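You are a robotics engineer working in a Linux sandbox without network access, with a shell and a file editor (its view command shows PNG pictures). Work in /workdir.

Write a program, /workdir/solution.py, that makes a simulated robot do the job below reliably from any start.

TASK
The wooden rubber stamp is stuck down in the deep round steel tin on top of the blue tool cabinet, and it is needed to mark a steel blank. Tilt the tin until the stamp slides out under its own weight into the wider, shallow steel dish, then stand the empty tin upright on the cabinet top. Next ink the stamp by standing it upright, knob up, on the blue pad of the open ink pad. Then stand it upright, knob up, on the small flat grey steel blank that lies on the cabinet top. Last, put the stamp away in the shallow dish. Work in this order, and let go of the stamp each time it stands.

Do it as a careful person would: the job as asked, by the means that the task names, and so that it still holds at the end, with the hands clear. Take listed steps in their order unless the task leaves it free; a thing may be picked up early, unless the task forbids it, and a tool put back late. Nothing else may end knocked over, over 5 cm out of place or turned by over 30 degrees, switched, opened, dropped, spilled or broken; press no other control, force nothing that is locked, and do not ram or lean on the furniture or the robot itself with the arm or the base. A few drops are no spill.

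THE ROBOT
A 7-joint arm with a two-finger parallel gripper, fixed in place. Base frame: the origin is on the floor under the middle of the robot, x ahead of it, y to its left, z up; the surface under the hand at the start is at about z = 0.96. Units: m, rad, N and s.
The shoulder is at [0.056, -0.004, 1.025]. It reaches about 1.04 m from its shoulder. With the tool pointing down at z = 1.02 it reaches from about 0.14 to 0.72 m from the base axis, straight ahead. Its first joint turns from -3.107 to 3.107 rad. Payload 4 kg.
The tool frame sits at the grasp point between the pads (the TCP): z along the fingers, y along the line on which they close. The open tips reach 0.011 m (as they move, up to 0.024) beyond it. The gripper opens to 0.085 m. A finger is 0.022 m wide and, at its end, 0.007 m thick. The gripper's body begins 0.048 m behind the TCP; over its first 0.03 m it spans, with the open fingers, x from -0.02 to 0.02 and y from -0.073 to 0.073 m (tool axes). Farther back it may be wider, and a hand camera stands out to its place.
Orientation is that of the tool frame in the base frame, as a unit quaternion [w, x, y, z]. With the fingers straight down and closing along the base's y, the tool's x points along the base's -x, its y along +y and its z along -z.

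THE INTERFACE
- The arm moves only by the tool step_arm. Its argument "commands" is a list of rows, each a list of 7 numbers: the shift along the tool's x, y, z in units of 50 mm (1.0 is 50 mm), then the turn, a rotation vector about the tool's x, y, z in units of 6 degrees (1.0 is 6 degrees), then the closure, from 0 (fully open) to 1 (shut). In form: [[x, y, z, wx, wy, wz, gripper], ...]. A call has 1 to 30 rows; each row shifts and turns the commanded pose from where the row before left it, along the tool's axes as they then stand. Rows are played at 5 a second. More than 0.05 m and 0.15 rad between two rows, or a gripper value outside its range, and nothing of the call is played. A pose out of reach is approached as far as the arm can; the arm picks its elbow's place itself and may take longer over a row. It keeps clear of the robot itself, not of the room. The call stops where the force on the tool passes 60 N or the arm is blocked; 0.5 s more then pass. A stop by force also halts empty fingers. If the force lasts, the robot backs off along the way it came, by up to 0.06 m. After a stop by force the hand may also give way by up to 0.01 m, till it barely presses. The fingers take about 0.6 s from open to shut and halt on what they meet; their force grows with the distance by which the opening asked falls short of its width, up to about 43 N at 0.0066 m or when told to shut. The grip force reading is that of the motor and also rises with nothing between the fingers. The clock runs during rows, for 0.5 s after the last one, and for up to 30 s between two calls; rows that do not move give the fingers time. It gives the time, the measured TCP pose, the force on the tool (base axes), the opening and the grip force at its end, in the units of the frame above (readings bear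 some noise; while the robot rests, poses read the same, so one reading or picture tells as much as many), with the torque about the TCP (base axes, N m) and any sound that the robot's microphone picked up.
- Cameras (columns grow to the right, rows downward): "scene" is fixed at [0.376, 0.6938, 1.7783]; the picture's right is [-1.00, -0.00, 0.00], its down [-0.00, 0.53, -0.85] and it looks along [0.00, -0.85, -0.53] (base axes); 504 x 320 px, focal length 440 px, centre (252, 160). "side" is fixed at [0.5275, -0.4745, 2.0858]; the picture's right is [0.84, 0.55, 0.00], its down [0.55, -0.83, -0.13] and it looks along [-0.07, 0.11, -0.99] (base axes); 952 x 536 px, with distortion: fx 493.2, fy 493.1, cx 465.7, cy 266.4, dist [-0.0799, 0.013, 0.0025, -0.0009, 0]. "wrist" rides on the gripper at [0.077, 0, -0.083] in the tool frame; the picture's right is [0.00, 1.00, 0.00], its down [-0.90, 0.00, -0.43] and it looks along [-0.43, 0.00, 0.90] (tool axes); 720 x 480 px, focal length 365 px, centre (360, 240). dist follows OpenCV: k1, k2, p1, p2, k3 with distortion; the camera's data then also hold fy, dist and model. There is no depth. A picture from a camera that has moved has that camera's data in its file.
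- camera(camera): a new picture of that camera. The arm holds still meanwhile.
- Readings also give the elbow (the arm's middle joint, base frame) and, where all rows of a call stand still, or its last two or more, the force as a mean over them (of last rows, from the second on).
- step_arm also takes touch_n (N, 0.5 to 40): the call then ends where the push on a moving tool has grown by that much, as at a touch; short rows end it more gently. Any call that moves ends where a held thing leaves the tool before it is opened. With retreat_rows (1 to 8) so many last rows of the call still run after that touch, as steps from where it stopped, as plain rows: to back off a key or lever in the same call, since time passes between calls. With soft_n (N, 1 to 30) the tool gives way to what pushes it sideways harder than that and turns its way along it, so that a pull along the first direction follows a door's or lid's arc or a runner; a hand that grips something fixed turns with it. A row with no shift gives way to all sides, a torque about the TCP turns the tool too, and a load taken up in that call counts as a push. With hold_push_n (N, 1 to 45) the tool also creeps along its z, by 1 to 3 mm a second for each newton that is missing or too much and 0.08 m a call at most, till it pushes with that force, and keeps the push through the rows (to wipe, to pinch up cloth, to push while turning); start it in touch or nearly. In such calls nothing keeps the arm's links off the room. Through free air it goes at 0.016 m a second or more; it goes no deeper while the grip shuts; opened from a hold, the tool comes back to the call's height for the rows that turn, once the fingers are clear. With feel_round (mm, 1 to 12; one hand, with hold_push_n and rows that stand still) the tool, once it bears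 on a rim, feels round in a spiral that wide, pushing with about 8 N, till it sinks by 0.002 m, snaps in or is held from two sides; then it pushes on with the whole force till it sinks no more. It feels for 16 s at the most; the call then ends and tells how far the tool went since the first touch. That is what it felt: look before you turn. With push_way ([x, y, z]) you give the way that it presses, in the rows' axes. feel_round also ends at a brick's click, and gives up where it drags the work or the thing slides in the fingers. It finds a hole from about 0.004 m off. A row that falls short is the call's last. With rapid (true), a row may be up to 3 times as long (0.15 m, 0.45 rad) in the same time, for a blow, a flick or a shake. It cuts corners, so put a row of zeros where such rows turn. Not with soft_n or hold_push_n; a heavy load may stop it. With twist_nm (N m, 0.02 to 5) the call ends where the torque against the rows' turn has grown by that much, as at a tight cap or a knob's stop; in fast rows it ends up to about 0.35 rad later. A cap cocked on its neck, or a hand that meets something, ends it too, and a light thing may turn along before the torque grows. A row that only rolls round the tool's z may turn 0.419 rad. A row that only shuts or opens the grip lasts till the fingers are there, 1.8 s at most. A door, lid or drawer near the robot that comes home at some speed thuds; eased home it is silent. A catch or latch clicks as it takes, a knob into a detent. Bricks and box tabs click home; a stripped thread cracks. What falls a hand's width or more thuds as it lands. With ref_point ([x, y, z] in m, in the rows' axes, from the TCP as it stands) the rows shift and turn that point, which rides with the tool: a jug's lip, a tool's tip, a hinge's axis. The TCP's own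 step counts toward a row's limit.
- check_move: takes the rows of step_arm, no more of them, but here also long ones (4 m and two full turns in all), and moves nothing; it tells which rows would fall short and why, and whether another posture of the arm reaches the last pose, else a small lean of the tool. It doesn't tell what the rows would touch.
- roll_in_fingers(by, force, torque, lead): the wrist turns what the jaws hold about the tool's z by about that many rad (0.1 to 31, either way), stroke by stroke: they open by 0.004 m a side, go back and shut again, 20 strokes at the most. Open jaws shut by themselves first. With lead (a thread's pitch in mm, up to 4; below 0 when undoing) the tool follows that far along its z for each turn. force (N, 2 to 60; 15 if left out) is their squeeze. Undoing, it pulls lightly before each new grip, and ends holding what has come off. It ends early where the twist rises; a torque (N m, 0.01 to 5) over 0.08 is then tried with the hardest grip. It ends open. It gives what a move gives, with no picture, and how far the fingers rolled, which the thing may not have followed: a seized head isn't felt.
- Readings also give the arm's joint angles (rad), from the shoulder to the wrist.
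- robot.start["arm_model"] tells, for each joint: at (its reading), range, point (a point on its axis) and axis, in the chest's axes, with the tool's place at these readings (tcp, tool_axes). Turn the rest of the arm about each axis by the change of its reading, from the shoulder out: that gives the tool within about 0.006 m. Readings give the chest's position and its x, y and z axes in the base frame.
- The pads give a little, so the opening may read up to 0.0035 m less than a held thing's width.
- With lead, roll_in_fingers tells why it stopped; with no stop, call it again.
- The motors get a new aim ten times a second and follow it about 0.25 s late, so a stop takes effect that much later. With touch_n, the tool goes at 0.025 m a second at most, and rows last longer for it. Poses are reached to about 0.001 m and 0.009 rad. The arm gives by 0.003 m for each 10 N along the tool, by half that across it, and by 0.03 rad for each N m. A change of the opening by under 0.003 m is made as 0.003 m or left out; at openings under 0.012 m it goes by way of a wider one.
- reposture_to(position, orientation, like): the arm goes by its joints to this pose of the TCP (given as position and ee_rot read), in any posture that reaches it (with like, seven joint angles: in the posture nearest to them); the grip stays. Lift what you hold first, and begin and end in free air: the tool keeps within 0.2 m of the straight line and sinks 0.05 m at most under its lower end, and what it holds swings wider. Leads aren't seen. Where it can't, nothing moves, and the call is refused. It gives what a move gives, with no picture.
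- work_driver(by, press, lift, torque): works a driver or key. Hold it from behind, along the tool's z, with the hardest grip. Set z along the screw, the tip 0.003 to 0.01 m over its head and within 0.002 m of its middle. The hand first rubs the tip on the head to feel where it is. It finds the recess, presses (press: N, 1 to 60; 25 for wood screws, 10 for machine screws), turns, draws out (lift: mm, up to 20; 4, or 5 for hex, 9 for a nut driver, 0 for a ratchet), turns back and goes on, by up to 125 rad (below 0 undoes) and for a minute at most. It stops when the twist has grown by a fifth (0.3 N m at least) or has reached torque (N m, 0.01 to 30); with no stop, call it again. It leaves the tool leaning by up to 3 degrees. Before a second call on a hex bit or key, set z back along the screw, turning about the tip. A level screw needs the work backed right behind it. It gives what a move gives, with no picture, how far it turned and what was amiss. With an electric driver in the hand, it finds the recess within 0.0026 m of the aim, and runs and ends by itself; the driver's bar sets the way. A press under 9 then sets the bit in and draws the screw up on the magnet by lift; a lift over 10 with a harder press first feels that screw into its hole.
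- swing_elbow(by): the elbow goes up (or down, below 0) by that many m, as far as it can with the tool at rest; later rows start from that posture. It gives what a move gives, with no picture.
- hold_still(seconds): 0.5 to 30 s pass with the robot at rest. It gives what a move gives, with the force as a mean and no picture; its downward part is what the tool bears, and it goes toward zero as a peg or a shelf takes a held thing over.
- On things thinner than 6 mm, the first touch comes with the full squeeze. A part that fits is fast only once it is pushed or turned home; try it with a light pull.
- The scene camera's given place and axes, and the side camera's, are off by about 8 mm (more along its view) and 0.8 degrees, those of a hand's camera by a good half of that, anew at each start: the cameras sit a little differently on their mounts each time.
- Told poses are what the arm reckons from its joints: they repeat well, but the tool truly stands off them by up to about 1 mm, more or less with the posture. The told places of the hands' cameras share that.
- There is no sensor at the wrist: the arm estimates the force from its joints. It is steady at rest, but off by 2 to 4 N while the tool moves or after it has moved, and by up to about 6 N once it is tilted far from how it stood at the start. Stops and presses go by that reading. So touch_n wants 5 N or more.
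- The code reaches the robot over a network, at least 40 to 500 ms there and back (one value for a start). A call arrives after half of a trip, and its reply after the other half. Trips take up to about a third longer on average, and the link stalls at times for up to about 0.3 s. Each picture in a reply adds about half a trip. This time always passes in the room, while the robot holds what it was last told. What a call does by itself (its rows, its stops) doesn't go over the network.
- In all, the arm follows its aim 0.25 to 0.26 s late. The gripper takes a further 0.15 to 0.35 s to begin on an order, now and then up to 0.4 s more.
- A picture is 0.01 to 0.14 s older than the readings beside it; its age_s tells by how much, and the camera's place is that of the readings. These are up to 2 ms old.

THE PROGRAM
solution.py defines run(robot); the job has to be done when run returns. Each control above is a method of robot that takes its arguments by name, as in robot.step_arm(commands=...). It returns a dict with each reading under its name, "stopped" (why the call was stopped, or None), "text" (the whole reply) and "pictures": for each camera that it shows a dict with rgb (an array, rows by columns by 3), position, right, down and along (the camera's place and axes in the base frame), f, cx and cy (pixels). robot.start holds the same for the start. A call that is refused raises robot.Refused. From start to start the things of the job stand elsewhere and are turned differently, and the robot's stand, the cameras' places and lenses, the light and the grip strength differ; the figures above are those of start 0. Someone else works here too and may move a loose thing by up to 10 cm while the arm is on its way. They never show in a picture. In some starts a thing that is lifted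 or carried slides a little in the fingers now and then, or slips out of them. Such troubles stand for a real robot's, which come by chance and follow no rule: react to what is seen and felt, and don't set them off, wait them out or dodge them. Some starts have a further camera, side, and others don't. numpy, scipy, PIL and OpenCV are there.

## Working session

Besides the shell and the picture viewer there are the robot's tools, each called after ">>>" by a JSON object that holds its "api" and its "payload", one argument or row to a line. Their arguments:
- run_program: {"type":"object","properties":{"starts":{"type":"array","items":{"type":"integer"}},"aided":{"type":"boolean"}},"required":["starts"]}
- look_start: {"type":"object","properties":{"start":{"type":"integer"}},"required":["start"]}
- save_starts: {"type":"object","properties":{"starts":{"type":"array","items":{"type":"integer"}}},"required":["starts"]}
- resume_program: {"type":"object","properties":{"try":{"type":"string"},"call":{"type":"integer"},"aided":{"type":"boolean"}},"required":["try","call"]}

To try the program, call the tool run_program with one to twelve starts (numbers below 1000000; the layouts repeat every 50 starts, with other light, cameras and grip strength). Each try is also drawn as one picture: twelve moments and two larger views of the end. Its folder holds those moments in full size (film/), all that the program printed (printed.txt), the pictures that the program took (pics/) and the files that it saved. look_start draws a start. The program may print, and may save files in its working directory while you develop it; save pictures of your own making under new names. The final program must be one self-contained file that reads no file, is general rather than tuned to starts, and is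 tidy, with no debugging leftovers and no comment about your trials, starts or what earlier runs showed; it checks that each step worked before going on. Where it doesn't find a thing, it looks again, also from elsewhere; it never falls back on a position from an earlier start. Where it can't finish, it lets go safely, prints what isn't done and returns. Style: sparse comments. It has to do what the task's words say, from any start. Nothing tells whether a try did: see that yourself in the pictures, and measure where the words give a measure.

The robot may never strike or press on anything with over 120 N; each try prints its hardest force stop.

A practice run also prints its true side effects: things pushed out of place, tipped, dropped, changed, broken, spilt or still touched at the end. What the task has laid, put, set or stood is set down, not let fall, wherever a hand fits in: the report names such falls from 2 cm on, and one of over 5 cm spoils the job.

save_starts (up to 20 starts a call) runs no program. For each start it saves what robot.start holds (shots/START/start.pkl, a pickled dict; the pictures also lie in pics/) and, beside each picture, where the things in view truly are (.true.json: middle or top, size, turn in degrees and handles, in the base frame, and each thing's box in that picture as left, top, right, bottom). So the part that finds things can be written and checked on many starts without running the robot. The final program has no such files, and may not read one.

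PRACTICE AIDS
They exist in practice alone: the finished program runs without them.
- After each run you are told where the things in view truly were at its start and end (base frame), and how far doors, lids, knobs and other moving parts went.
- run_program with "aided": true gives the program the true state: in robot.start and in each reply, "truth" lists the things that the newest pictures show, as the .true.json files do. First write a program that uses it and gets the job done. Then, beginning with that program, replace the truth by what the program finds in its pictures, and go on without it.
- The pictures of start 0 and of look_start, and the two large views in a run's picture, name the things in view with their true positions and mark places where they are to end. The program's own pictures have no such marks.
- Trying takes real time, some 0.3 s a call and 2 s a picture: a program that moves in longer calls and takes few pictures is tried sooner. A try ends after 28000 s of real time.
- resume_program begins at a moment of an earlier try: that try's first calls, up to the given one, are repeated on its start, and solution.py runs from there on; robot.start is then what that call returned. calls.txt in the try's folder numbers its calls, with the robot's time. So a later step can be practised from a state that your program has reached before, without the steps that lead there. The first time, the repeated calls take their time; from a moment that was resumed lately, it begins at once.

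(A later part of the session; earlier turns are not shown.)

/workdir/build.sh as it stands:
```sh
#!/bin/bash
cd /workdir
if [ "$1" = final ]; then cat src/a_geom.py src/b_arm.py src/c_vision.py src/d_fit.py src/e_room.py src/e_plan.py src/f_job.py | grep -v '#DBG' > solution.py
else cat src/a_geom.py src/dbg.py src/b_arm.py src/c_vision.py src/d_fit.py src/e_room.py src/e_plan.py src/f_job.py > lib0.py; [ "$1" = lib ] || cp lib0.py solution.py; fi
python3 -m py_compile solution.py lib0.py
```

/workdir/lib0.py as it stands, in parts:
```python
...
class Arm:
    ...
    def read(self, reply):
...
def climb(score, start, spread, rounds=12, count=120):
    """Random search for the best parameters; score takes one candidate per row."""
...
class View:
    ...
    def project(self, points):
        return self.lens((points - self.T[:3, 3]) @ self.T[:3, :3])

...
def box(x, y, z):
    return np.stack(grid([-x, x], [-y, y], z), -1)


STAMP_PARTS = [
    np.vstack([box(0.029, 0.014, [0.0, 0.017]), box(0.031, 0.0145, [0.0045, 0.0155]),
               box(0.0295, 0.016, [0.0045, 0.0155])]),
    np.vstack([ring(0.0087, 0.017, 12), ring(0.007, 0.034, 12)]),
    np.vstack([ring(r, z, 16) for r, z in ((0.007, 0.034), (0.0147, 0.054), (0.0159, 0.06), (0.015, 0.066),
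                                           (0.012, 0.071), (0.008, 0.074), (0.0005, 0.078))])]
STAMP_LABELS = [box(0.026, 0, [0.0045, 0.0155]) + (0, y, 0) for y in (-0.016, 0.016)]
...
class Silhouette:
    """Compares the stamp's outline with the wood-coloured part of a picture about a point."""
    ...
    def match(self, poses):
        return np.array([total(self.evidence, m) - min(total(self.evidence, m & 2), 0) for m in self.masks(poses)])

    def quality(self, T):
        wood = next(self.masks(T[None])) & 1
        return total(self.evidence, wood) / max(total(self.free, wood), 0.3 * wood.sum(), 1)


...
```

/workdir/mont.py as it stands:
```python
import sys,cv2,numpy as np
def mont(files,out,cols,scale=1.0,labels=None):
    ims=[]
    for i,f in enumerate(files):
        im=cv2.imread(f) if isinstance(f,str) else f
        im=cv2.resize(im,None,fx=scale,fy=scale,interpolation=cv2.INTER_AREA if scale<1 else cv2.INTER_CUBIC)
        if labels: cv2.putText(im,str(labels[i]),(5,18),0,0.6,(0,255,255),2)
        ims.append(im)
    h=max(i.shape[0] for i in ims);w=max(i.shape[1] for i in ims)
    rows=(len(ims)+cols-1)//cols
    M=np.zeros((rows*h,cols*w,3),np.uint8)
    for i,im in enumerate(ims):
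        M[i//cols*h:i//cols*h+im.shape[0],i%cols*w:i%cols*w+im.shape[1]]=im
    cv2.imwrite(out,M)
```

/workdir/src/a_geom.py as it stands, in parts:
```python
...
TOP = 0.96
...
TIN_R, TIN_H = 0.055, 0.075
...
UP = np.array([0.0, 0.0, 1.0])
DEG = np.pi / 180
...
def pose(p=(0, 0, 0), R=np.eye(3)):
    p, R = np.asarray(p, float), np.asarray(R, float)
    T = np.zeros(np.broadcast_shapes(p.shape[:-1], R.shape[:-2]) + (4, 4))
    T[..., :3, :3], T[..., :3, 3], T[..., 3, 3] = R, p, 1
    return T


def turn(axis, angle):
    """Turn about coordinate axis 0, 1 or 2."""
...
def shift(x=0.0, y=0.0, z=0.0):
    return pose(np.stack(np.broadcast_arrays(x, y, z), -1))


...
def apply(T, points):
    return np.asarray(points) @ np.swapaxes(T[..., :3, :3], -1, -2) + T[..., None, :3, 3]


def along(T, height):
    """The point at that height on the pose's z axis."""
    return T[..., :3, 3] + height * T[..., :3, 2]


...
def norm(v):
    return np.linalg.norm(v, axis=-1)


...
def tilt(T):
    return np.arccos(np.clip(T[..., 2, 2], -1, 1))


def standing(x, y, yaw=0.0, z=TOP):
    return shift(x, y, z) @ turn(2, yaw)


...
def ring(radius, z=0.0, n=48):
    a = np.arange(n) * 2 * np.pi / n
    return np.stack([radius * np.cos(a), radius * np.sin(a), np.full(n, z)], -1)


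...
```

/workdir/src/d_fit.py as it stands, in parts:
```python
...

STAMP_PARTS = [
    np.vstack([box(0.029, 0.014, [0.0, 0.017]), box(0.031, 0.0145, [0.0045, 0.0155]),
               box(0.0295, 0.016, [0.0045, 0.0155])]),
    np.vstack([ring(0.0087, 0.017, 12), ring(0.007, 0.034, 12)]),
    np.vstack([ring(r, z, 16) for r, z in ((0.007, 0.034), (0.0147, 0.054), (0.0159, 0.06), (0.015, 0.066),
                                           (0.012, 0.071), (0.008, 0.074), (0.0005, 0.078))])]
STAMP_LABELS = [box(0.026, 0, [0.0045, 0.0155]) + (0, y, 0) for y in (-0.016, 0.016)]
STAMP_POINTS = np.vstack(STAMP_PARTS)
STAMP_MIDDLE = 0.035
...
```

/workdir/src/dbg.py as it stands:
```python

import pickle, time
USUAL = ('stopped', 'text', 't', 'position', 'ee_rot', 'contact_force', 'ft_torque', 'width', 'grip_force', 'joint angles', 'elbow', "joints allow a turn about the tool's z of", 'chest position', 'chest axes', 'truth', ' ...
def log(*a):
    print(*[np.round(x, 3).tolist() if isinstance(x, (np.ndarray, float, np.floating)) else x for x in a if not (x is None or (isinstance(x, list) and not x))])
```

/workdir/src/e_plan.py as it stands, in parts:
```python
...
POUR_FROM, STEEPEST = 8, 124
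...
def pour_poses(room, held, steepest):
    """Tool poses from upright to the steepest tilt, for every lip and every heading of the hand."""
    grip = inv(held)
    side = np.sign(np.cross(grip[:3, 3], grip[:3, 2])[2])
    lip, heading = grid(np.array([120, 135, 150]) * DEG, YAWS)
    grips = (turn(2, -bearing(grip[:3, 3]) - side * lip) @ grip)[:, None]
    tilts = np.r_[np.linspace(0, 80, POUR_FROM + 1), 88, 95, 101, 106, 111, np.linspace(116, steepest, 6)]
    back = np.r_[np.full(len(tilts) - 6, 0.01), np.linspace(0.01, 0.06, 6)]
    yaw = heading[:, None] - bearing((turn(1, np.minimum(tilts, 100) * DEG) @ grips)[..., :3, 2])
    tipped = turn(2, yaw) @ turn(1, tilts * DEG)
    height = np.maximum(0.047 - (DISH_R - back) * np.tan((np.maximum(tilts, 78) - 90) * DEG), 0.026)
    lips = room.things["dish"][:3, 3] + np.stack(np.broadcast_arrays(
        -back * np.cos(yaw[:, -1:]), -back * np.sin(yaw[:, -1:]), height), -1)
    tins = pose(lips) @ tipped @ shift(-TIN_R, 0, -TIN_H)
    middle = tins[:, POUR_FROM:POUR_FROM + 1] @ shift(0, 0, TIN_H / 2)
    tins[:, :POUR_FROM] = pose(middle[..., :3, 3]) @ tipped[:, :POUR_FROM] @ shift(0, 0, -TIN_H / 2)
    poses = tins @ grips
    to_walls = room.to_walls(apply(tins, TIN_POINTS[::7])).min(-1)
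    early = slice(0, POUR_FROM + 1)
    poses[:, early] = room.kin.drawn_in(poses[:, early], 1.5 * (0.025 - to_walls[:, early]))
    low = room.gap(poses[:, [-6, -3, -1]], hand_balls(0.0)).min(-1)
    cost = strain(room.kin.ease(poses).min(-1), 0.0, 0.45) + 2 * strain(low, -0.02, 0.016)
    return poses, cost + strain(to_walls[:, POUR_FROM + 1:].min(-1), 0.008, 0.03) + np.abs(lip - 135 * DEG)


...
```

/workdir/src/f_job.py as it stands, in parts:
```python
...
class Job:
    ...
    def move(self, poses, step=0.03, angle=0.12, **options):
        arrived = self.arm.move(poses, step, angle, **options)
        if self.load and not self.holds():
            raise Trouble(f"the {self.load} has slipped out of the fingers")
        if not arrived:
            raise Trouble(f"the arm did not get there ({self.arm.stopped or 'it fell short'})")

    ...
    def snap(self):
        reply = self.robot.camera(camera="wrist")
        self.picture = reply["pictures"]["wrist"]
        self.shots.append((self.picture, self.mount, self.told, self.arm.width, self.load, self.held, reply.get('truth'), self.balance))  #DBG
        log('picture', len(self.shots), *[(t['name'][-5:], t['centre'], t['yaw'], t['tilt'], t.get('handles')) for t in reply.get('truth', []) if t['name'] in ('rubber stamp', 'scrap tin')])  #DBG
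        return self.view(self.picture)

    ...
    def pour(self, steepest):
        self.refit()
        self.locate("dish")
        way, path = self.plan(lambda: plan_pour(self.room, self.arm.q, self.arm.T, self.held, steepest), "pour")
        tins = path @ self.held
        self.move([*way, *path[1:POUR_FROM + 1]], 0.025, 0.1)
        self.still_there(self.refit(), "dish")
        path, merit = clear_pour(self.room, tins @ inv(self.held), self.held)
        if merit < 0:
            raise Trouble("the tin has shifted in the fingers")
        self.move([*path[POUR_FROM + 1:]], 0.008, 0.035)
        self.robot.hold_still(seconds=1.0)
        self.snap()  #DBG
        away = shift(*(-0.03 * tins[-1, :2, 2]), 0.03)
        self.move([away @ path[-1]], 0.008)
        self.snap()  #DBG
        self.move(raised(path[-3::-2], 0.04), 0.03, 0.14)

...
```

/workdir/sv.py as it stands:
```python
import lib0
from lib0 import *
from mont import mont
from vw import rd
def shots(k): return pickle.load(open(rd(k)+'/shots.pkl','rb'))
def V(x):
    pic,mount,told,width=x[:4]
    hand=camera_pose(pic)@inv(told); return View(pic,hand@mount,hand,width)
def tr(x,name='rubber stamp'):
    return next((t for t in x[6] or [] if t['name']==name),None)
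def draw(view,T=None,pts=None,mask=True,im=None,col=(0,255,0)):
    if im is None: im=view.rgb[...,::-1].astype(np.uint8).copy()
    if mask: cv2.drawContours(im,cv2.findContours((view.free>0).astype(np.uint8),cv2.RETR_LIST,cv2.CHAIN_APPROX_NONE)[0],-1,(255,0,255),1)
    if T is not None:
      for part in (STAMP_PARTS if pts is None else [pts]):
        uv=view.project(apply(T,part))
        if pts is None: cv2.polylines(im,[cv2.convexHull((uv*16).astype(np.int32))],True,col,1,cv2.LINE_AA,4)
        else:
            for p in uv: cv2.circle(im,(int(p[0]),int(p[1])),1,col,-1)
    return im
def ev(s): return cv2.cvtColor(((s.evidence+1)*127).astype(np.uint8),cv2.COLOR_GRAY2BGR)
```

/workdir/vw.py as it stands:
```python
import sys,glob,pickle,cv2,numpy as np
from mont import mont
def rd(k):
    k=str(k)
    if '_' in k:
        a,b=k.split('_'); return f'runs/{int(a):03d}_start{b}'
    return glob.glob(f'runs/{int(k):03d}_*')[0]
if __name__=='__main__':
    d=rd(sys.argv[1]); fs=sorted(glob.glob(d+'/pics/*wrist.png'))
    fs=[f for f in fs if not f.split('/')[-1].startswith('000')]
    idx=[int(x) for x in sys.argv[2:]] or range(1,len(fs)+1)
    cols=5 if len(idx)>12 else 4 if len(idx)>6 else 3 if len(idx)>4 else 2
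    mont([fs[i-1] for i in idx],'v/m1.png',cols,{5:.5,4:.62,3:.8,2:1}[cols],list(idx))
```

View /workdir/v/m1.png

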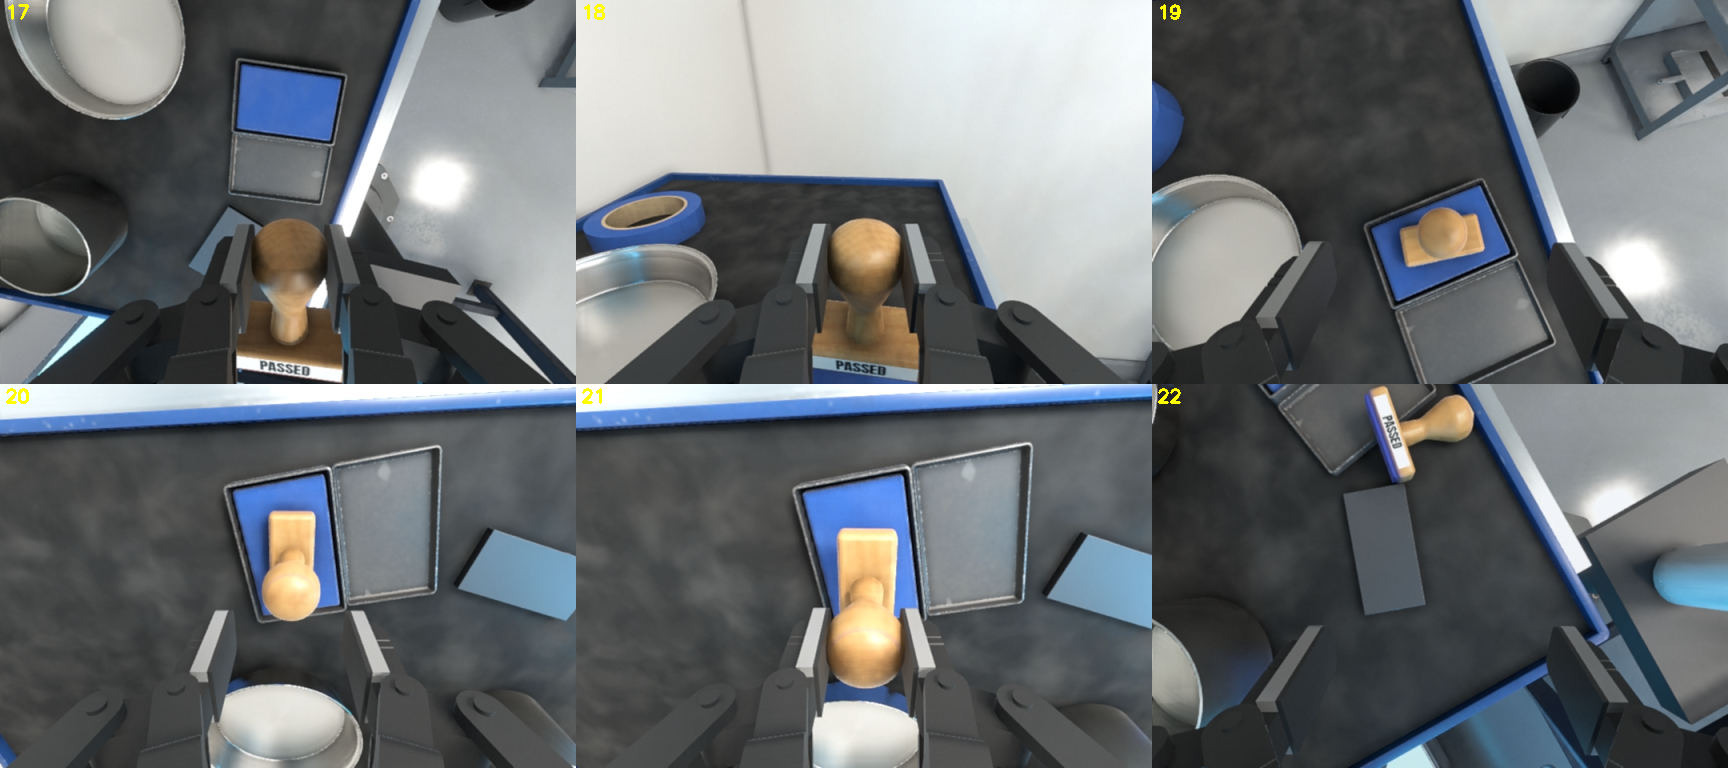

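```bash
cd /workdir; export OMP_NUM_THREADS=1 OPENBLAS_NUM_THREADS=1; cat > t20.py <<'E'
from sv import *
import sys
for k in sys.argv[1:]:
    S=shots(k); print('==',k)
    D=None
    for i,x in enumerate(S):
        d=tr(x,'steel parts dish')
        if d: D=np.array(d['centre'])
        t=tr(x); tin=tr(x,'scrap tin')
        if x[4]=='tin' and t and D is not None:
            hand=V(x).hand; T=hand@x[5]
            if tilt(T)>1.0:
                u=T[:2,2]/norm(T[:2,2]); v=np.array([-u[1],u[0]])
                rim=apply(T,ring(TIN_R,TIN_H)); lip=rim[rim[:,2].argmin()]
            elif 'u' not in dir(): continue
            f=lambda p:[int(round(1000*a)) for a in ((np.array(p[:2])-D[:2])@u,(np.array(p[:2])-D[:2])@v,p[2]-TOP)]
            print(i+1,'tin tilt',round(tilt(T)/DEG),tin and tin['tilt'],'lip',f(lip),'centre',f(t['centre']),'knob',f(t['handles'][0]),'tilt',t['tilt'])
    del u
E
python3 t20.py 10_0 10_1 10_2 10_3 10_4 10_5
```

```text
== 10_0
7 tin tilt 80 79 lip [-8, -5, 61] centre [-44, 6, 81] knob [-22, 7, 81] tilt 90
8 tin tilt 124 122 lip [-60, -4, 41] centre [25, -3, 30] knob [39, -19, 30] tilt 89
9 tin tilt 124 121 lip [-85, -3, 71] centre [25, -3, 30] knob [39, -19, 30] tilt 89
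10 tin tilt 0 3 lip [-85, -3, 71] centre [25, -3, 30] knob [39, -19, 30] tilt 89
11 tin tilt 0 3 lip [-85, -3, 71] centre [25, -3, 30] knob [39, -19, 30] tilt 89
12 tin tilt 0 3 lip [-85, -3, 71] centre [25, -3, 30] knob [39, -19, 30] tilt 89
== 10_1
7 tin tilt 80 77 lip [-7, 0, 62] centre [-40, 5, 79] knob [-18, 5, 80] tilt 88
8 tin tilt 124 122 lip [-57, 1, 41] centre [29, -1, 30] knob [43, -16, 30] tilt 89
9 tin tilt 124 122 lip [-82, 0, 71] centre [29, -1, 30] knob [43, -16, 30] tilt 89
10 tin tilt 0 6 lip [-82, 0, 71] centre [29, -1, 30] knob [43, -16, 30] tilt 89
11 tin tilt 0 6 lip [-82, 0, 71] centre [29, -1, 30] knob [43, -16, 30] tilt 89
12 tin tilt 0 2 lip [-82, 0, 71] centre [29, -1, 30] knob [43, -16, 30] tilt 89
== 10_2
7 tin tilt 80 81 lip [-11, -4, 62] centre [-45, 7, 81] knob [-23, 8, 80] tilt 92
8 tin tilt 124 124 lip [-59, -3, 43] centre [8, 3, 30] knob [29, -4, 30] tilt 89
9 tin tilt 124 124 lip [-84, -3, 71] centre [8, 3, 30] knob [29, -5, 30] tilt 89
10 tin tilt 0 1 lip [-84, -3, 71] centre [8, 3, 30] knob [29, -5, 30] tilt 89
11 tin tilt 0 1 lip [-84, -3, 71] centre [8, 3, 30] knob [29, -5, 30] tilt 89
12 tin tilt 0 2 lip [-84, -3, 71] centre [8, 3, 30] knob [29, -5, 30] tilt 89
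== 10_3
7 tin tilt 80 79 lip [-6, -5, 62] centre [-41, 7, 81] knob [-18, 8, 81] tilt 90
8 tin tilt 124 123 lip [-58, -4, 40] centre [19, -10, 30] knob [34, -25, 30] tilt 89
9 tin tilt 124 123 lip [-82, -4, 71] centre [19, -10, 30] knob [34, -25, 30] tilt 89
10 tin tilt 0 2 lip [-82, -4, 71] centre [19, -10, 30] knob [34, -25, 30] tilt 89
11 tin tilt 0 2 lip [-82, -4, 71] centre [19, -10, 30] knob [34, -25, 30] tilt 89
12 tin tilt 0 2 lip [-82, -4, 71] centre [19, -10, 30] knob [34, -25, 30] tilt 89
== 10_4
12 tin tilt 80 77 lip [-7, -2, 62] centre [-41, 11, 83] knob [-20, 13, 83] tilt 89
13 tin tilt 124 121 lip [-58, 0, 42] centre [31, 1, 30] knob [47, -13, 30] tilt 89
14 tin tilt 124 121 lip [-82, 1, 72] centre [31, 1, 30] knob [47, -13, 30] tilt 89
15 tin tilt 0 12 lip [-82, 1, 72] centre [31, 1, 30] knob [47, -13, 30] tilt 89
16 tin tilt 0 12 lip [-82, 1, 72] centre [31, 1, 30] knob [47, -13, 30] tilt 89
17 tin tilt 0 4 lip [-82, 1, 72] centre [31, 1, 30] knob [47, -13, 30] tilt 89
== 10_5
7 tin tilt 80 79 lip [-9, 5, 61] centre [-41, 11, 82] knob [-19, 13, 81] tilt 93
8 tin tilt 124 114 lip [-58, 2, 42] centre [16, -3, 30] knob [37, -11, 30] tilt 89
9 tin tilt 124 114 lip [-83, -5, 71] centre [16, -4, 30] knob [37, -11, 30] tilt 89
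10 tin tilt 0 11 lip [-83, -5, 71] centre [16, -4, 30] knob [37, -11, 30] tilt 89
11 tin tilt 0 11 lip [-83, -5, 71] centre [16, -4, 30] knob [37, -11, 30] tilt 89
12 tin tilt 0 7 lip [-83, -5, 71] centre [16, -4, 30] knob [37, -11, 30] tilt 89
```

```bash
cd /workdir; export OMP_NUM_THREADS=1 OPENBLAS_NUM_THREADS=1; cat > t21.py <<'E'
from sv import *
ims=[]
for k in ('10_2','10_5'):
    for i,x in enumerate(shots(k)):
        t=tr(x)
        if t and t['tilt']<1 and t['centre'][2]>0.99 and i>12:
            v=V(x); c=np.array(t['centre']); T=standing(c[0],c[1],t['yaw']*DEG,c[2]-0.039)
            if not (20<v.project(c)[0]<700 and 20<v.project(c)[1]<460): continue
            s=Silhouette(v,x[7],c)
            ray=(c-v.T[:3,3]); dist=norm(ray); ray/=dist
            R=pose(R=v.T[:3,:3])
            best,val=climb(lambda X:s.match(pose(X@v.T[:3,:3].T)@T),np.zeros(3),[.002,.002,.005],12,100)
            d=v.T[:3,:3]@best
            print(k,i+1,'dist %.3f'%dist,'along ray %.1f'%(1000*d@ray),'world',np.round(d*1000,1),'load',x[4],'mount',np.round((x[1]-x[2])[:3,3]*1000,1))
            im=draw(v,T); uv=v.project(c).astype(int); im=cv2.copyMakeBorder(im,200,200,200,200,cv2.BORDER_CONSTANT)[uv[1]+70:uv[1]+330,uv[0]+70:uv[0]+330]
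            ims.append(cv2.resize(im,(520,520),interpolation=cv2.INTER_CUBIC))
ims=(ims+[0*ims[0]]*8)[:8]
cv2.imwrite('v/m1.png',np.vstack([np.hstack(ims[:4]),np.hstack(ims[4:])]))
E
python3 t21.py
```

```text
10_2 19 dist 0.204 along ray 10.0 world [ -0.6  -1.9 -10. ] load None mount [-3.5 -2.5  0.8]
10_2 20 dist 0.180 along ray 6.5 world [-1.9  1.5 -6.2] load None mount [-3.5 -2.5  0.8]
10_2 21 dist 0.135 along ray 3.7 world [-1.7  1.8 -3.1] load stamp mount [-3.5 -2.5  0.8]
10_2 24 dist 0.204 along ray 7.0 world [-0.8 -2.  -7. ] load None mount [-3.5 -2.5  0.8]
10_2 25 dist 0.186 along ray 5.0 world [-1.7 -0.2 -4.9] load None mount [-3.5 -2.5  0.8]
10_2 27 dist 0.136 along ray 3.9 world [-1.5  0.8 -3.5] load stamp mount [-3.5 -2.5  0.8]
10_2 28 dist 0.137 along ray 3.5 world [-1.6  0.8 -3.1] load stamp mount [-3.5 -2.5  0.8]
10_2 29 dist 0.203 along ray 7.7 world [-0.3 -1.  -7.7] load None mount [-3.5 -2.5  0.8]
10_5 19 dist 0.205 along ray 10.2 world [ -0.9  -1.2 -10.1] load None mount [-3.1 -0.5  1.7]
10_5 20 dist 0.177 along ray 6.5 world [ 3.1 -0.3 -5.7] load None mount [-3.1 -0.5  1.7]
10_5 21 dist 0.134 along ray 5.7 world [ 3.4  0.5 -4.6] load stamp mount [-3.1 -0.5  1.7]
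```

View /workdir/v/m1.png

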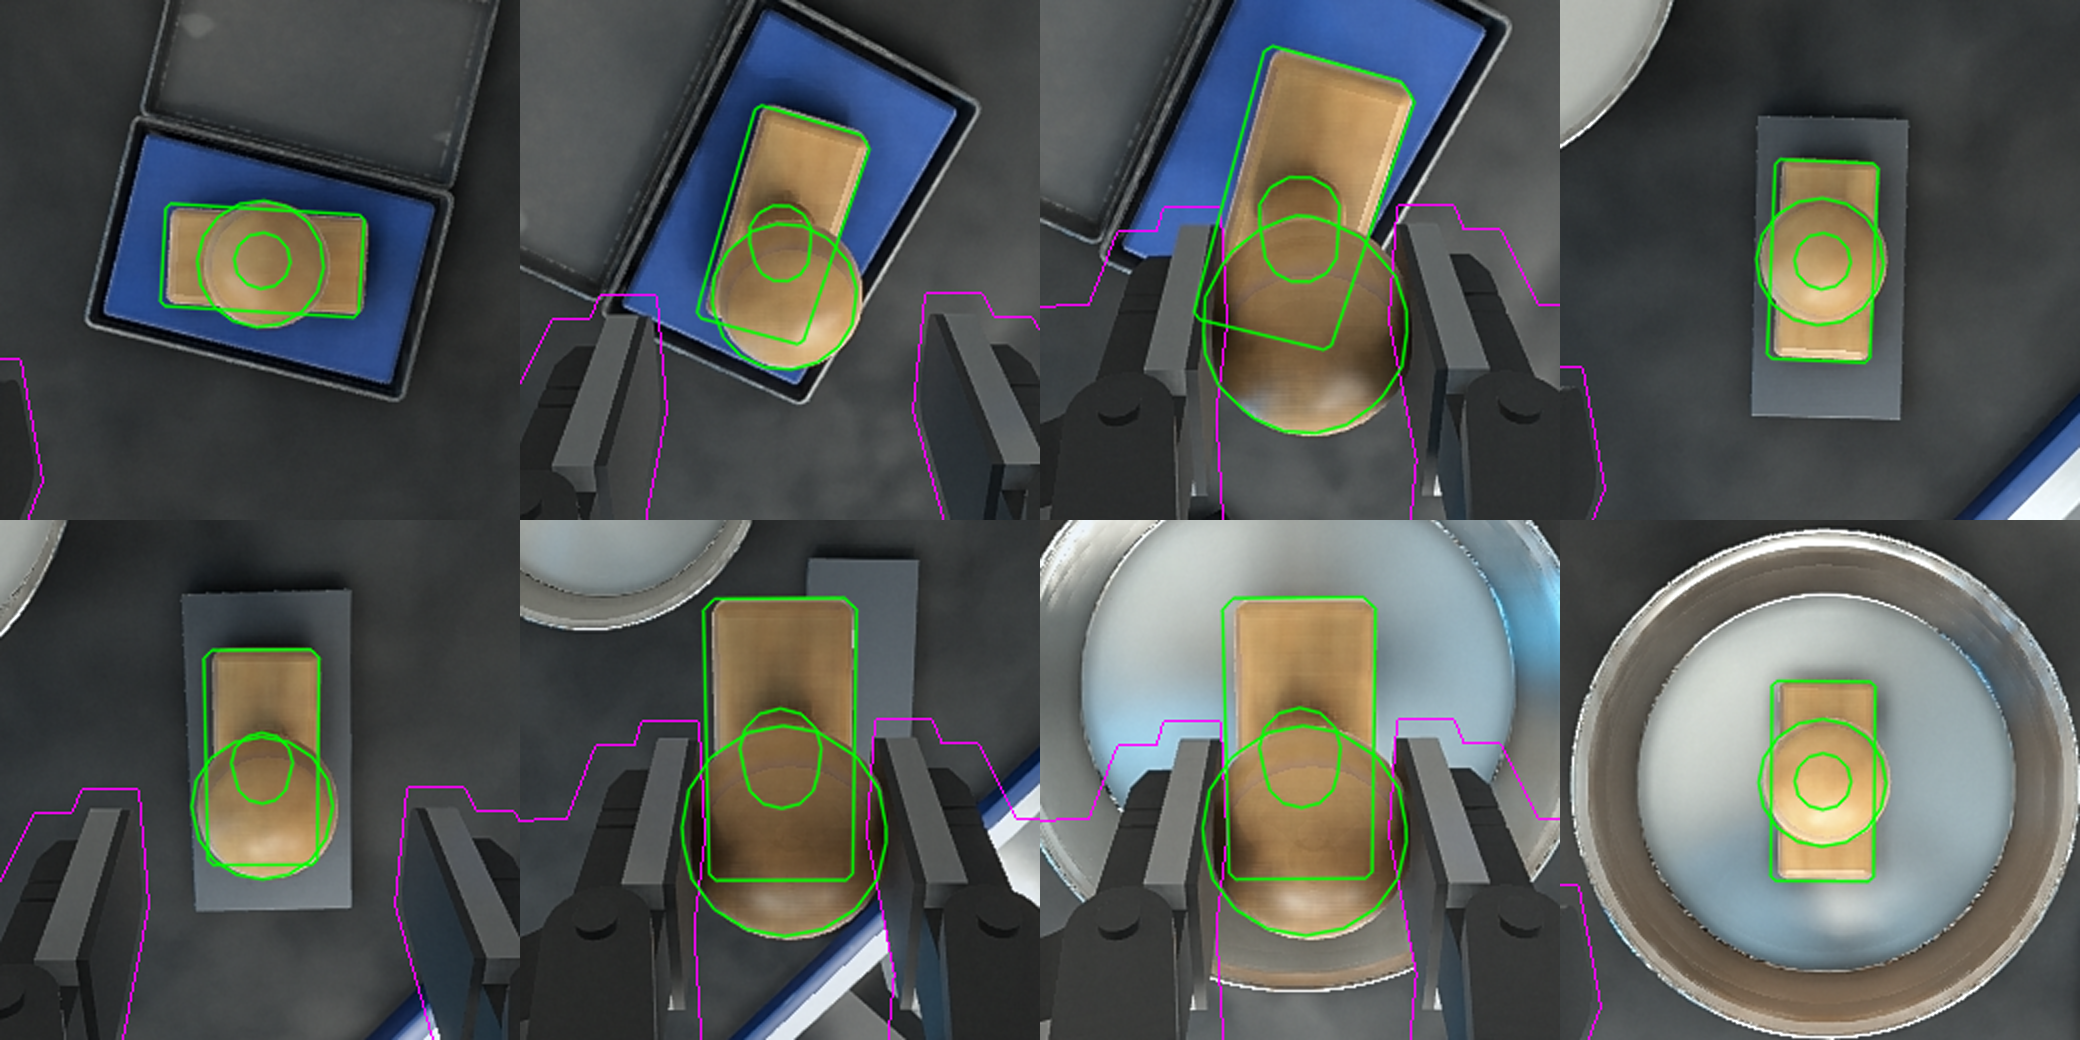

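```bash
cd /workdir; export OMP_NUM_THREADS=1 OPENBLAS_NUM_THREADS=1; cat > t22.py <<'E'
from sv import *
def true_pose(t):
    c=np.array(t['centre'])
    if t['tilt']<1: return standing(c[0],c[1],t['yaw']*DEG,c[2]-0.039)
    if abs(t['tilt']-89)<1.5:
        yaw=t['yaw']*DEG; x=np.array([np.cos(yaw),np.sin(yaw),0]); z=np.cross(x,UP); d=np.array(t['handles'][0])-c
        if z@d<0: z=-z
        if z@d<0.02: return None
        return pose(c-0.039*z,np.c_[x,np.cross(z,x),z])
def cases(ks):
  for k in ks:
    last=None
    for i,x in enumerate(shots(k)):
        t=tr(x)
        if not t or x[4]=='tin': continue
        T=true_pose(t)
        if T is None: continue
        v=V(x); c=np.array(t['centre'])
        if norm(c-v.T[:3,3])>0.24 or not (80<v.project(c)[0]<640 and 80<v.project(c)[1]<400): continue
        if last is not None and norm((v.T-last)[:3,3])<0.01: continue
        last=v.T
        yield k,i+1,x,v,T
if __name__=='__main__':
  ims=[]
  for k,i,x,v,T in cases([f'10_{n}' for n in range(6)]):
    if tilt(T)<1: continue
    c=along(T,.039); print(k,i)
    im=draw(v,T); uv=v.project(c).astype(int); im=cv2.copyMakeBorder(im,200,200,200,200,cv2.BORDER_CONSTANT)[uv[1]+70:uv[1]+330,uv[0]+70:uv[0]+330]
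    ims.append(cv2.resize(im,(520,520),interpolation=cv2.INTER_CUBIC))
  ims=(ims+[0*ims[0]]*8)[:8]
  cv2.imwrite('v/m1.png',np.vstack([np.hstack(ims[:4]),np.hstack(ims[4:])]))
E
python3 t22.py
```

```text
10_0 14
10_1 14
10_2 14
10_2 15
10_2 16
10_3 14
10_4 19
10_5 14
10_5 15
10_5 16
```

View /workdir/v/m1.png

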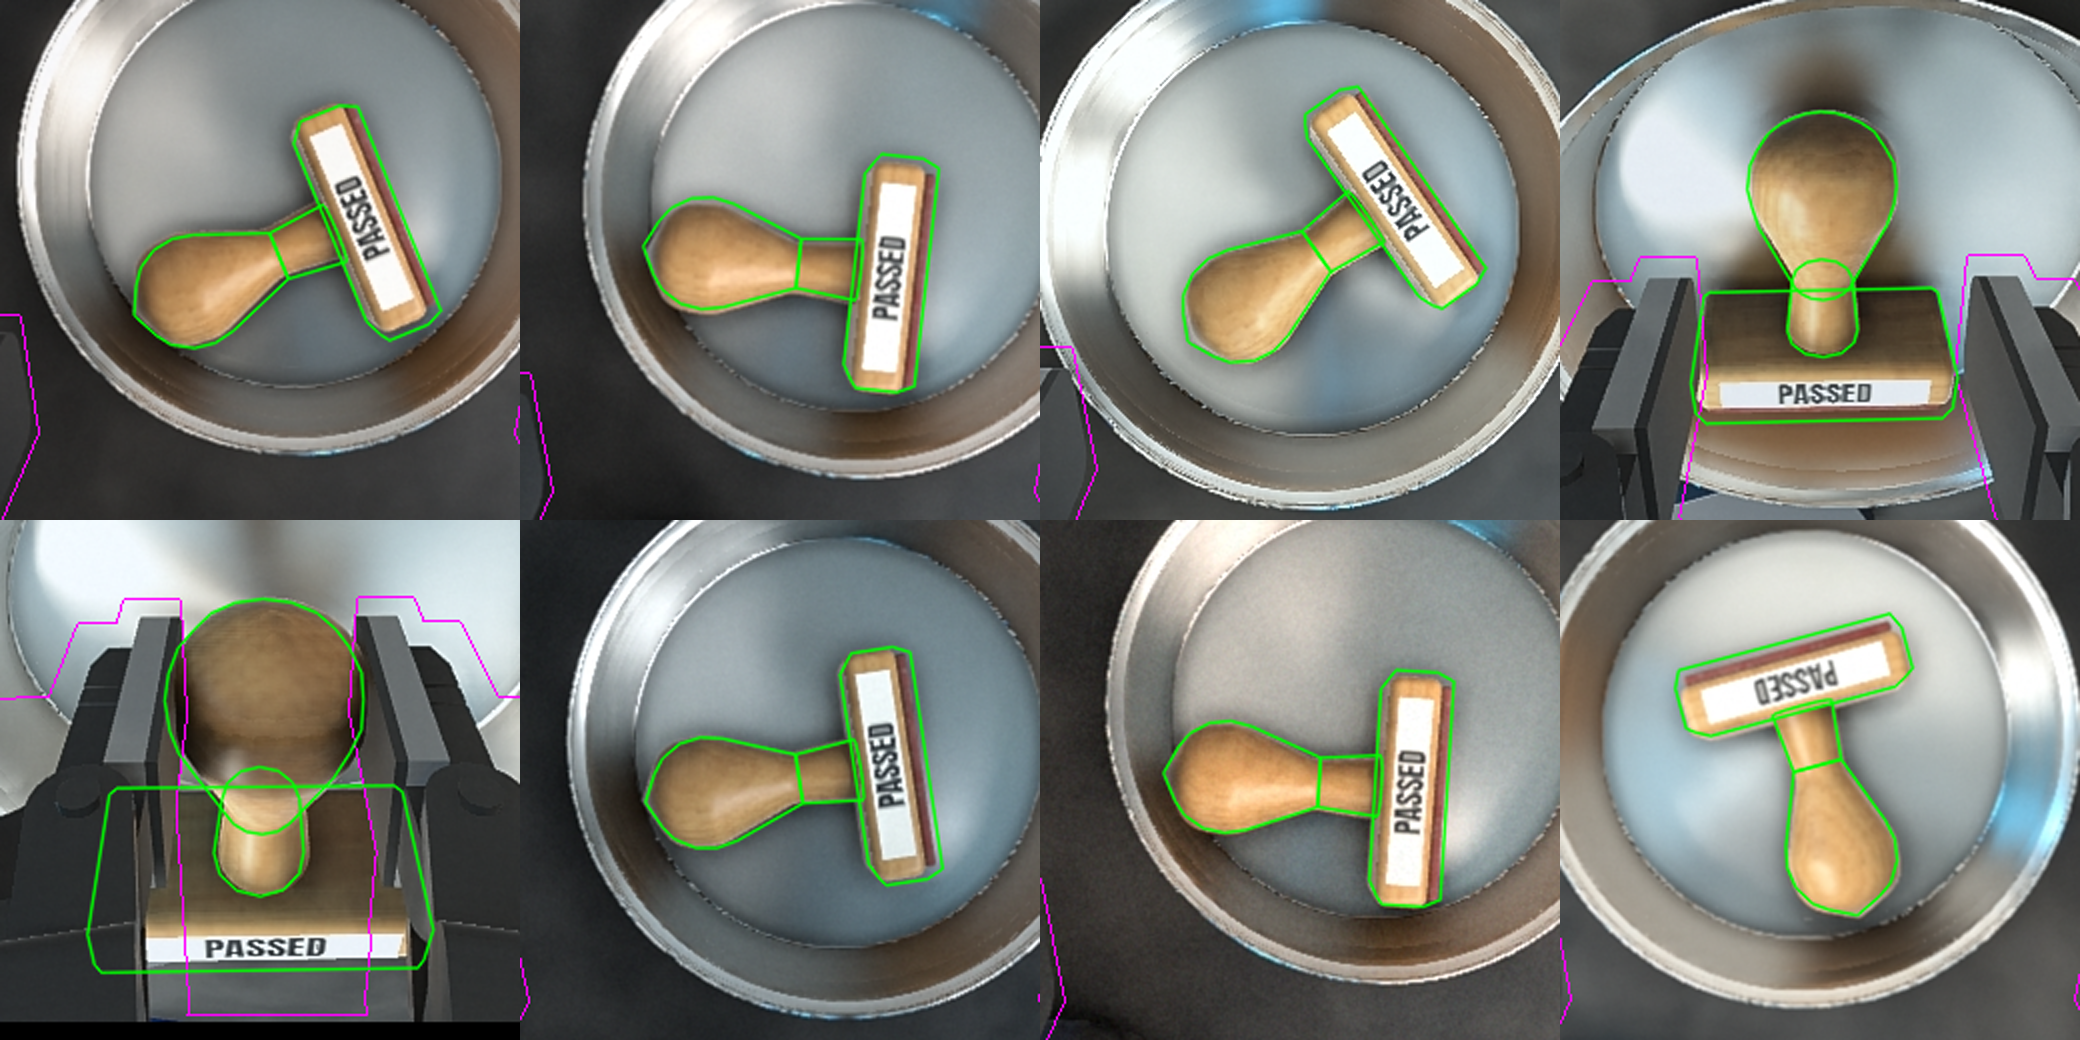

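```bash
cd /workdir; export OMP_NUM_THREADS=1 OPENBLAS_NUM_THREADS=1; cat > t23.py <<'E'
from t22 import *
def setmodel(p):
    a,b,z0,z1,ch,n0,n1,r1,r2,r3,r4,r5,top=np.array(p)/1000
    lib0.STAMP_PARTS[:]=[np.vstack([box(a-ch,b-ch,[z0,z1]),box(a,b-ch,[z0+ch,z1-ch]),box(a-ch,b,[z0+ch,z1-ch])]),
      np.vstack([ring(n0,.017,12),ring(n1,.034,12)]),
      np.vstack([ring(r,z,16) for r,z in ((n1,.034),(r1,.054),(r2,.06),(r3,.066),(r4,.071),(r5,.074),(.002,top))])]
    lib0.STAMP_LABELS[:]=[box(0.025,0,[0.0045,0.0155])+(0,y,0) for y in (-b,b)]
p=np.array([30,15,3,17,1.5,8.3,6.8,14.3,15.4,14.6,11.5,7.5,76])
C=[(k,i,Silhouette(v,x[7],along(T,.039)),T) for k,i,x,v,T in cases([f'10_{n}' for n in range(6)])]
off=[np.zeros(3) for c in C]
def P(T,X): return shift(X[:,0],X[:,1])@pose(along(T,.039))@turn(2,X[:,2])@pose(-along(T,.039))@T
for it in range(3):
    setmodel(p)
    off=[climb(lambda X:s.match(P(T,X)),o,[.001,.001,.02],6,48)[0] for (k,i,s,T),o in zip(C,off)]
    for j in range(len(p)):
        vals=[]
        ds=np.arange(-1,1.01,.25)
        for d in ds:
            q=p.copy(); q[j]+=d; q[4]=max(q[4],.2); setmodel(q); vals.append(sum(s.match(P(T,o[None]))[0] for (k,i,s,T),o in zip(C,off)))
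        p[j]+=ds[np.argmax(vals)]
    print(p,max(vals))
setmodel(p)
for (k,i,s,T),o in zip(C,off):
    v=s.view; c=along(T,.039); ray=c-v.T[:3,3]; dist=norm(ray); ray/=dist
    best,val=climb(lambda X:s.match(pose(X@v.T[:3,:3].T)@T),np.zeros(3),[.002,.002,.005],12,100)
    d=v.T[:3,:3]@best
    print(k,i,'tilt',round(tilt(T)/DEG),'dist %.3f'%dist,'along ray %.1f'%(1000*d@ray),'world',np.round(d*1000,1),round(s.quality(pose(d)@T),2))
E
python3 t23.py
```

```text
[30.   15.    2.   16.    1.75  8.3   6.55 13.55 15.4  14.6  11.5   7.5
 75.75] 68819.63511205613
[30.   15.    2.   16.    1.75  8.55  6.55 13.55 15.4  14.6  11.5   7.5
 75.5 ] 69157.40604073819
[30.   15.    2.   16.    1.75  8.55  6.55 13.55 15.4  14.6  11.5   7.5
 75.5 ] 69177.823459857
10_0 4 tilt 0 dist 0.224 along ray 0.0 world [0. 0. 0.] 0.0
10_0 14 tilt 90 dist 0.206 along ray -0.3 world [-0.5 -1.3  0.2] 0.95
10_1 4 tilt 0 dist 0.226 along ray 0.0 world [0. 0. 0.] 0.0
10_1 14 tilt 90 dist 0.207 along ray 0.9 world [-1.2  1.4 -0.9] 0.93
10_2 4 tilt 0 dist 0.221 along ray 0.0 world [0. 0. 0.] 0.0
10_2 14 tilt 90 dist 0.205 along ray -0.3 world [-1.8  0.5  0.3] 0.95
10_2 15 tilt 90 dist 0.169 along ray -20.7 world [ 8.5  3.7 19.4] 0.64
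10_2 16 tilt 90 dist 0.136 along ray 0.1 world [ 0.1 -1.   0.2] 0.92
10_2 19 tilt 0 dist 0.204 along ray 0.9 world [-0.  -2.  -0.9] 0.96
10_2 20 tilt 0 dist 0.180 along ray 1.3 world [-1.2 -0.4 -1.4] 0.95
10_2 21 tilt 0 dist 0.135 along ray 0.8 world [-1.   0.4 -0.6] 0.94
10_2 24 tilt 0 dist 0.204 along ray -2.3 world [-0.7 -1.7  2.3] 0.94
10_2 25 tilt 0 dist 0.186 along ray -0.3 world [-0.7 -1.2  0.2] 0.96
10_2 27 tilt 0 dist 0.136 along ray -1.0 world [-0.  -0.4  1. ] 0.97
10_2 28 tilt 0 dist 0.137 along ray -0.9 world [-0.3 -0.6  1. ] 0.96
10_2 29 tilt 0 dist 0.203 along ray -1.5 world [-0.4 -1.1  1.4] 0.96
10_3 4 tilt 0 dist 0.219 along ray -3.6 world [0.6 0.6 3.8] 0.0
10_3 14 tilt 90 dist 0.207 along ray -0.7 world [ 0.1 -0.2  0.7] 0.95
10_4 9 tilt 0 dist 0.222 along ray 0.0 world [0. 0. 0.] 0.0
10_4 19 tilt 90 dist 0.207 along ray -0.5 world [-0.8  0.7  0.5] 0.93
10_5 4 tilt 0 dist 0.219 along ray 7.3 world [ 2.3 -2.5 -6.7] 0.28
10_5 14 tilt 90 dist 0.208 along ray -0.0 world [-0.4 -0.4  0.1] 0.96
10_5 15 tilt 90 dist 0.172 along ray 2.1 world [-0.   1.2 -2.3] 0.96
10_5 16 tilt 90 dist 0.136 along ray -1.1 world [-1.3 -0.6  0.1] 0.94
10_5 19 tilt 0 dist 0.205 along ray 0.7 world [-0.4 -0.1 -0.7] 0.94
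10_5 20 tilt 0 dist 0.177 along ray 2.8 world [ 1.5 -0.2 -2.4] 0.85
10_5 21 tilt 0 dist 0.134 along ray 2.8 world [ 1.6  0.7 -2.3] 0.83
```

```bash
cd /workdir; cut -c1-200 runs/010_start4/printed.txt | sed -n '/STEP pour/,/picture 12/p' | sed 's/ q \[[^]]*\]//' | grep -v choose; python3 vw.py 10_4 3 4 5 6 7 8 9 10
```

```text
STEP pour the stamp into the dish 75.2
  move 15 t 87.1 at [0.528, -0.103, 1.168] miss 1.4 0.01 dq 0.07 F [0.5, 2.3, -1.3] w 0.085
picture 8 ('p tin', [0.55, -0.116, 0.997], -90.0, 0, None) ('stamp', [0.55, -0.116, 1.003], -90.0, 0, [[0.55, -0.116, 1.025]])
  find dish [0.505, -0.296] 0.0 0.984
  find tin [0.55, -0.116] 0.0 0.982
  find blank [0.319, -0.094] 123.0 0.492
  find tin [0.55, -0.116] 0.0 0.982
  move 14 t 91.7 at [0.498, -0.111, 1.108] miss 1.0 0.007 dq 0.05 F [1.6, 1.6, -0.8] w 0.085
  grip 0.03 0.03 0.0 [0.6, 1.8, -0.2] [('mean force', [0.6, 1.87, -0.26])]
picture 9 ('p tin', [0.55, -0.116, 0.997], -90.0, 0, None) ('stamp', [0.55, -0.116, 1.003], -90.0, 0, [[0.55, -0.116, 1.025]])
  find tin [0.55, -0.117] 0.0 0.992
  move 2 t 94.1 at [0.497, -0.114, 1.068] miss 0.8 0.005 dq 0.03 F [-0.4, 2.2, -1.1] w 0.03
  move 6 t 95.9 at [0.498, -0.113, 1.037] miss 0.5 0.004 dq 0.03 F [-0.1, 3.1, -1.5] w 0.03
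  grip 0.0 0.007 34.3 [-1.3, 3.1, -1.6] [('mean force', [-0.79, 3.11, -1.5])]
  move 4 t 98.4 at [0.498, -0.113, 1.067] miss 0.5 0.004 dq 0.03 F [0.4, 3.4, -3.5] w 0.007
picture 10 ('p tin', [0.549, -0.119, 1.029], -93.0, 2, None) ('stamp', [0.548, -0.117, 1.035], -92.0, 2, [[0.547, -0.117, 1.056]])
  tin fit [2.501, 1.173, 1.065] [-0.798, -2.15, 2.658] 0.968 centre [0.549, -0.119, 1.03] 2.609
  move 11 t 101.8 at [0.535, -0.122, 1.134] miss 0.7 0.003 dq 0.03 F [-0.6, 2.3, -4.0] w 0.007
picture 11 ('p tin', [0.585, -0.114, 1.094], -76.0, 2, None) ('stamp', [0.583, -0.113, 1.099], -75.0, 2, [[0.583, -0.112, 1.121]])
  find tape [0.609, -0.464] 0.0 0.947
  find pad [0.379, -0.401] 88.0 0.879
  find dish [0.505, -0.296] 0.0 0.978
  find dish [0.505, -0.296] 0.0 0.978
  move 22 t 109.1 at [0.424, -0.349, 1.121] miss 1.9 0.007 dq 0.04 F [-0.9, 1.4, -0.9] w 0.007
  move 22 t 114.1 at [0.513, -0.342, 1.112] miss 0.3 0.005 dq 0.01 F [-0.1, 2.3, -2.4] w 0.007
picture 12 ('p tin', [0.465, -0.337, 1.069], -31.0, 77, None) ('stamp', [0.467, -0.319, 1.043], -42.0, 89, [[0.482, -0.303, 1.043]])
```

View /workdir/v/m1.png

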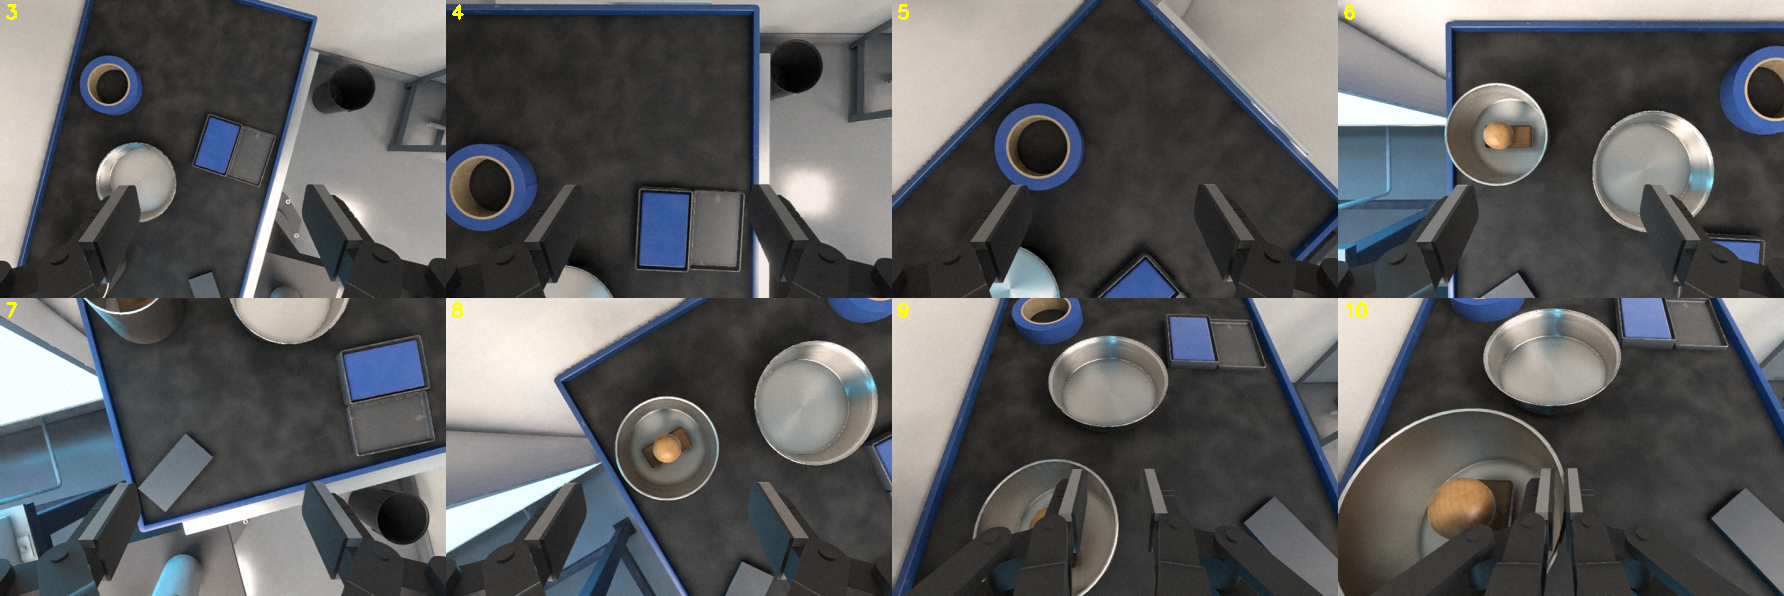

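```bash
cd /workdir; export OMP_NUM_THREADS=1 OPENBLAS_NUM_THREADS=1; python3 - <<'E'
import re
def sub(f,a,b):
    s=open(f).read(); assert s.count(a)==1,(f,a,s.count(a)); open(f,'w').write(s.replace(a,b))
s=open('src/d_fit.py').read()
i=s.index('STAMP_PARTS = ['); j=s.index('STAMP_POINTS =')
s=s[:i]+'''STAMP_PARTS = [
    np.vstack([box(0.0283, 0.0133, [0.0025, 0.0163]), box(0.03, 0.0133, [0.004, 0.0145]),
               box(0.0283, 0.015, [0.004, 0.0145])]),
    np.vstack([ring(0.0085, 0.016, 12), ring(0.0066, 0.034, 12)]),
    np.vstack([ring(r, z, 16) for r, z in ((0.0066, 0.034), (0.0137, 0.054), (0.0154, 0.06), (0.0146, 0.066),
                                           (0.0115, 0.071), (0.0075, 0.074), (0.002, 0.0756))])]
STAMP_LABELS = [box(0.025, 0, [0.0045, 0.0155]) + (0, y, 0) for y in (-0.015, 0.015)]
'''+s[j:]
open('src/d_fit.py','w').write(s)
open('src/dbg.py','w').write('''
import pickle, time
USUAL = ('stopped', 'text', 't', 'position', 'ee_rot', 'contact_force', 'ft_torque', 'width', 'grip_force', 'joint angles', 'elbow', "joints allow a turn about the tool's z of", 'chest position', 'chest axes', 'truth', 'pictures')
STOP_AFTER = 1
_print = print
def log(*a):
    with open('log.txt', 'a') as f:
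        _print(*[np.round(x, 3).tolist() if isinstance(x, (np.ndarray, float, np.floating)) else x for x in a if not (x is None or (isinstance(x, list) and not x))], file=f)
def print(*a):
    _print(*a); log('!!', *a)
''')
sub('src/e_plan.py','np.full(len(tilts) - 6, 0.01), np.linspace(0.01, 0.06, 6)','np.full(len(tilts) - 6, 0.028), np.linspace(0.028, 0.06, 6)')
sub('src/f_job.py','''        self.move([*path[POUR_FROM + 1:]], 0.008, 0.035)
''','''        for P in path[POUR_FROM + 3:]:  #DBG
            self.move([P] if P is not path[POUR_FROM + 3] and tilt(self.arm.T @ self.held) > 95 * DEG else path[POUR_FROM + 1:POUR_FROM + 4], 0.008, 0.035); self.snap()  #DBG
        self.move([*path[-1:]], 0.008, 0.035)
''')
sub('src/f_job.py','''            return
    pickle''','''            return
        if n == STOP_AFTER: break  #DBG
    pickle''')
E
./build.sh
```

```text
(no output)
```

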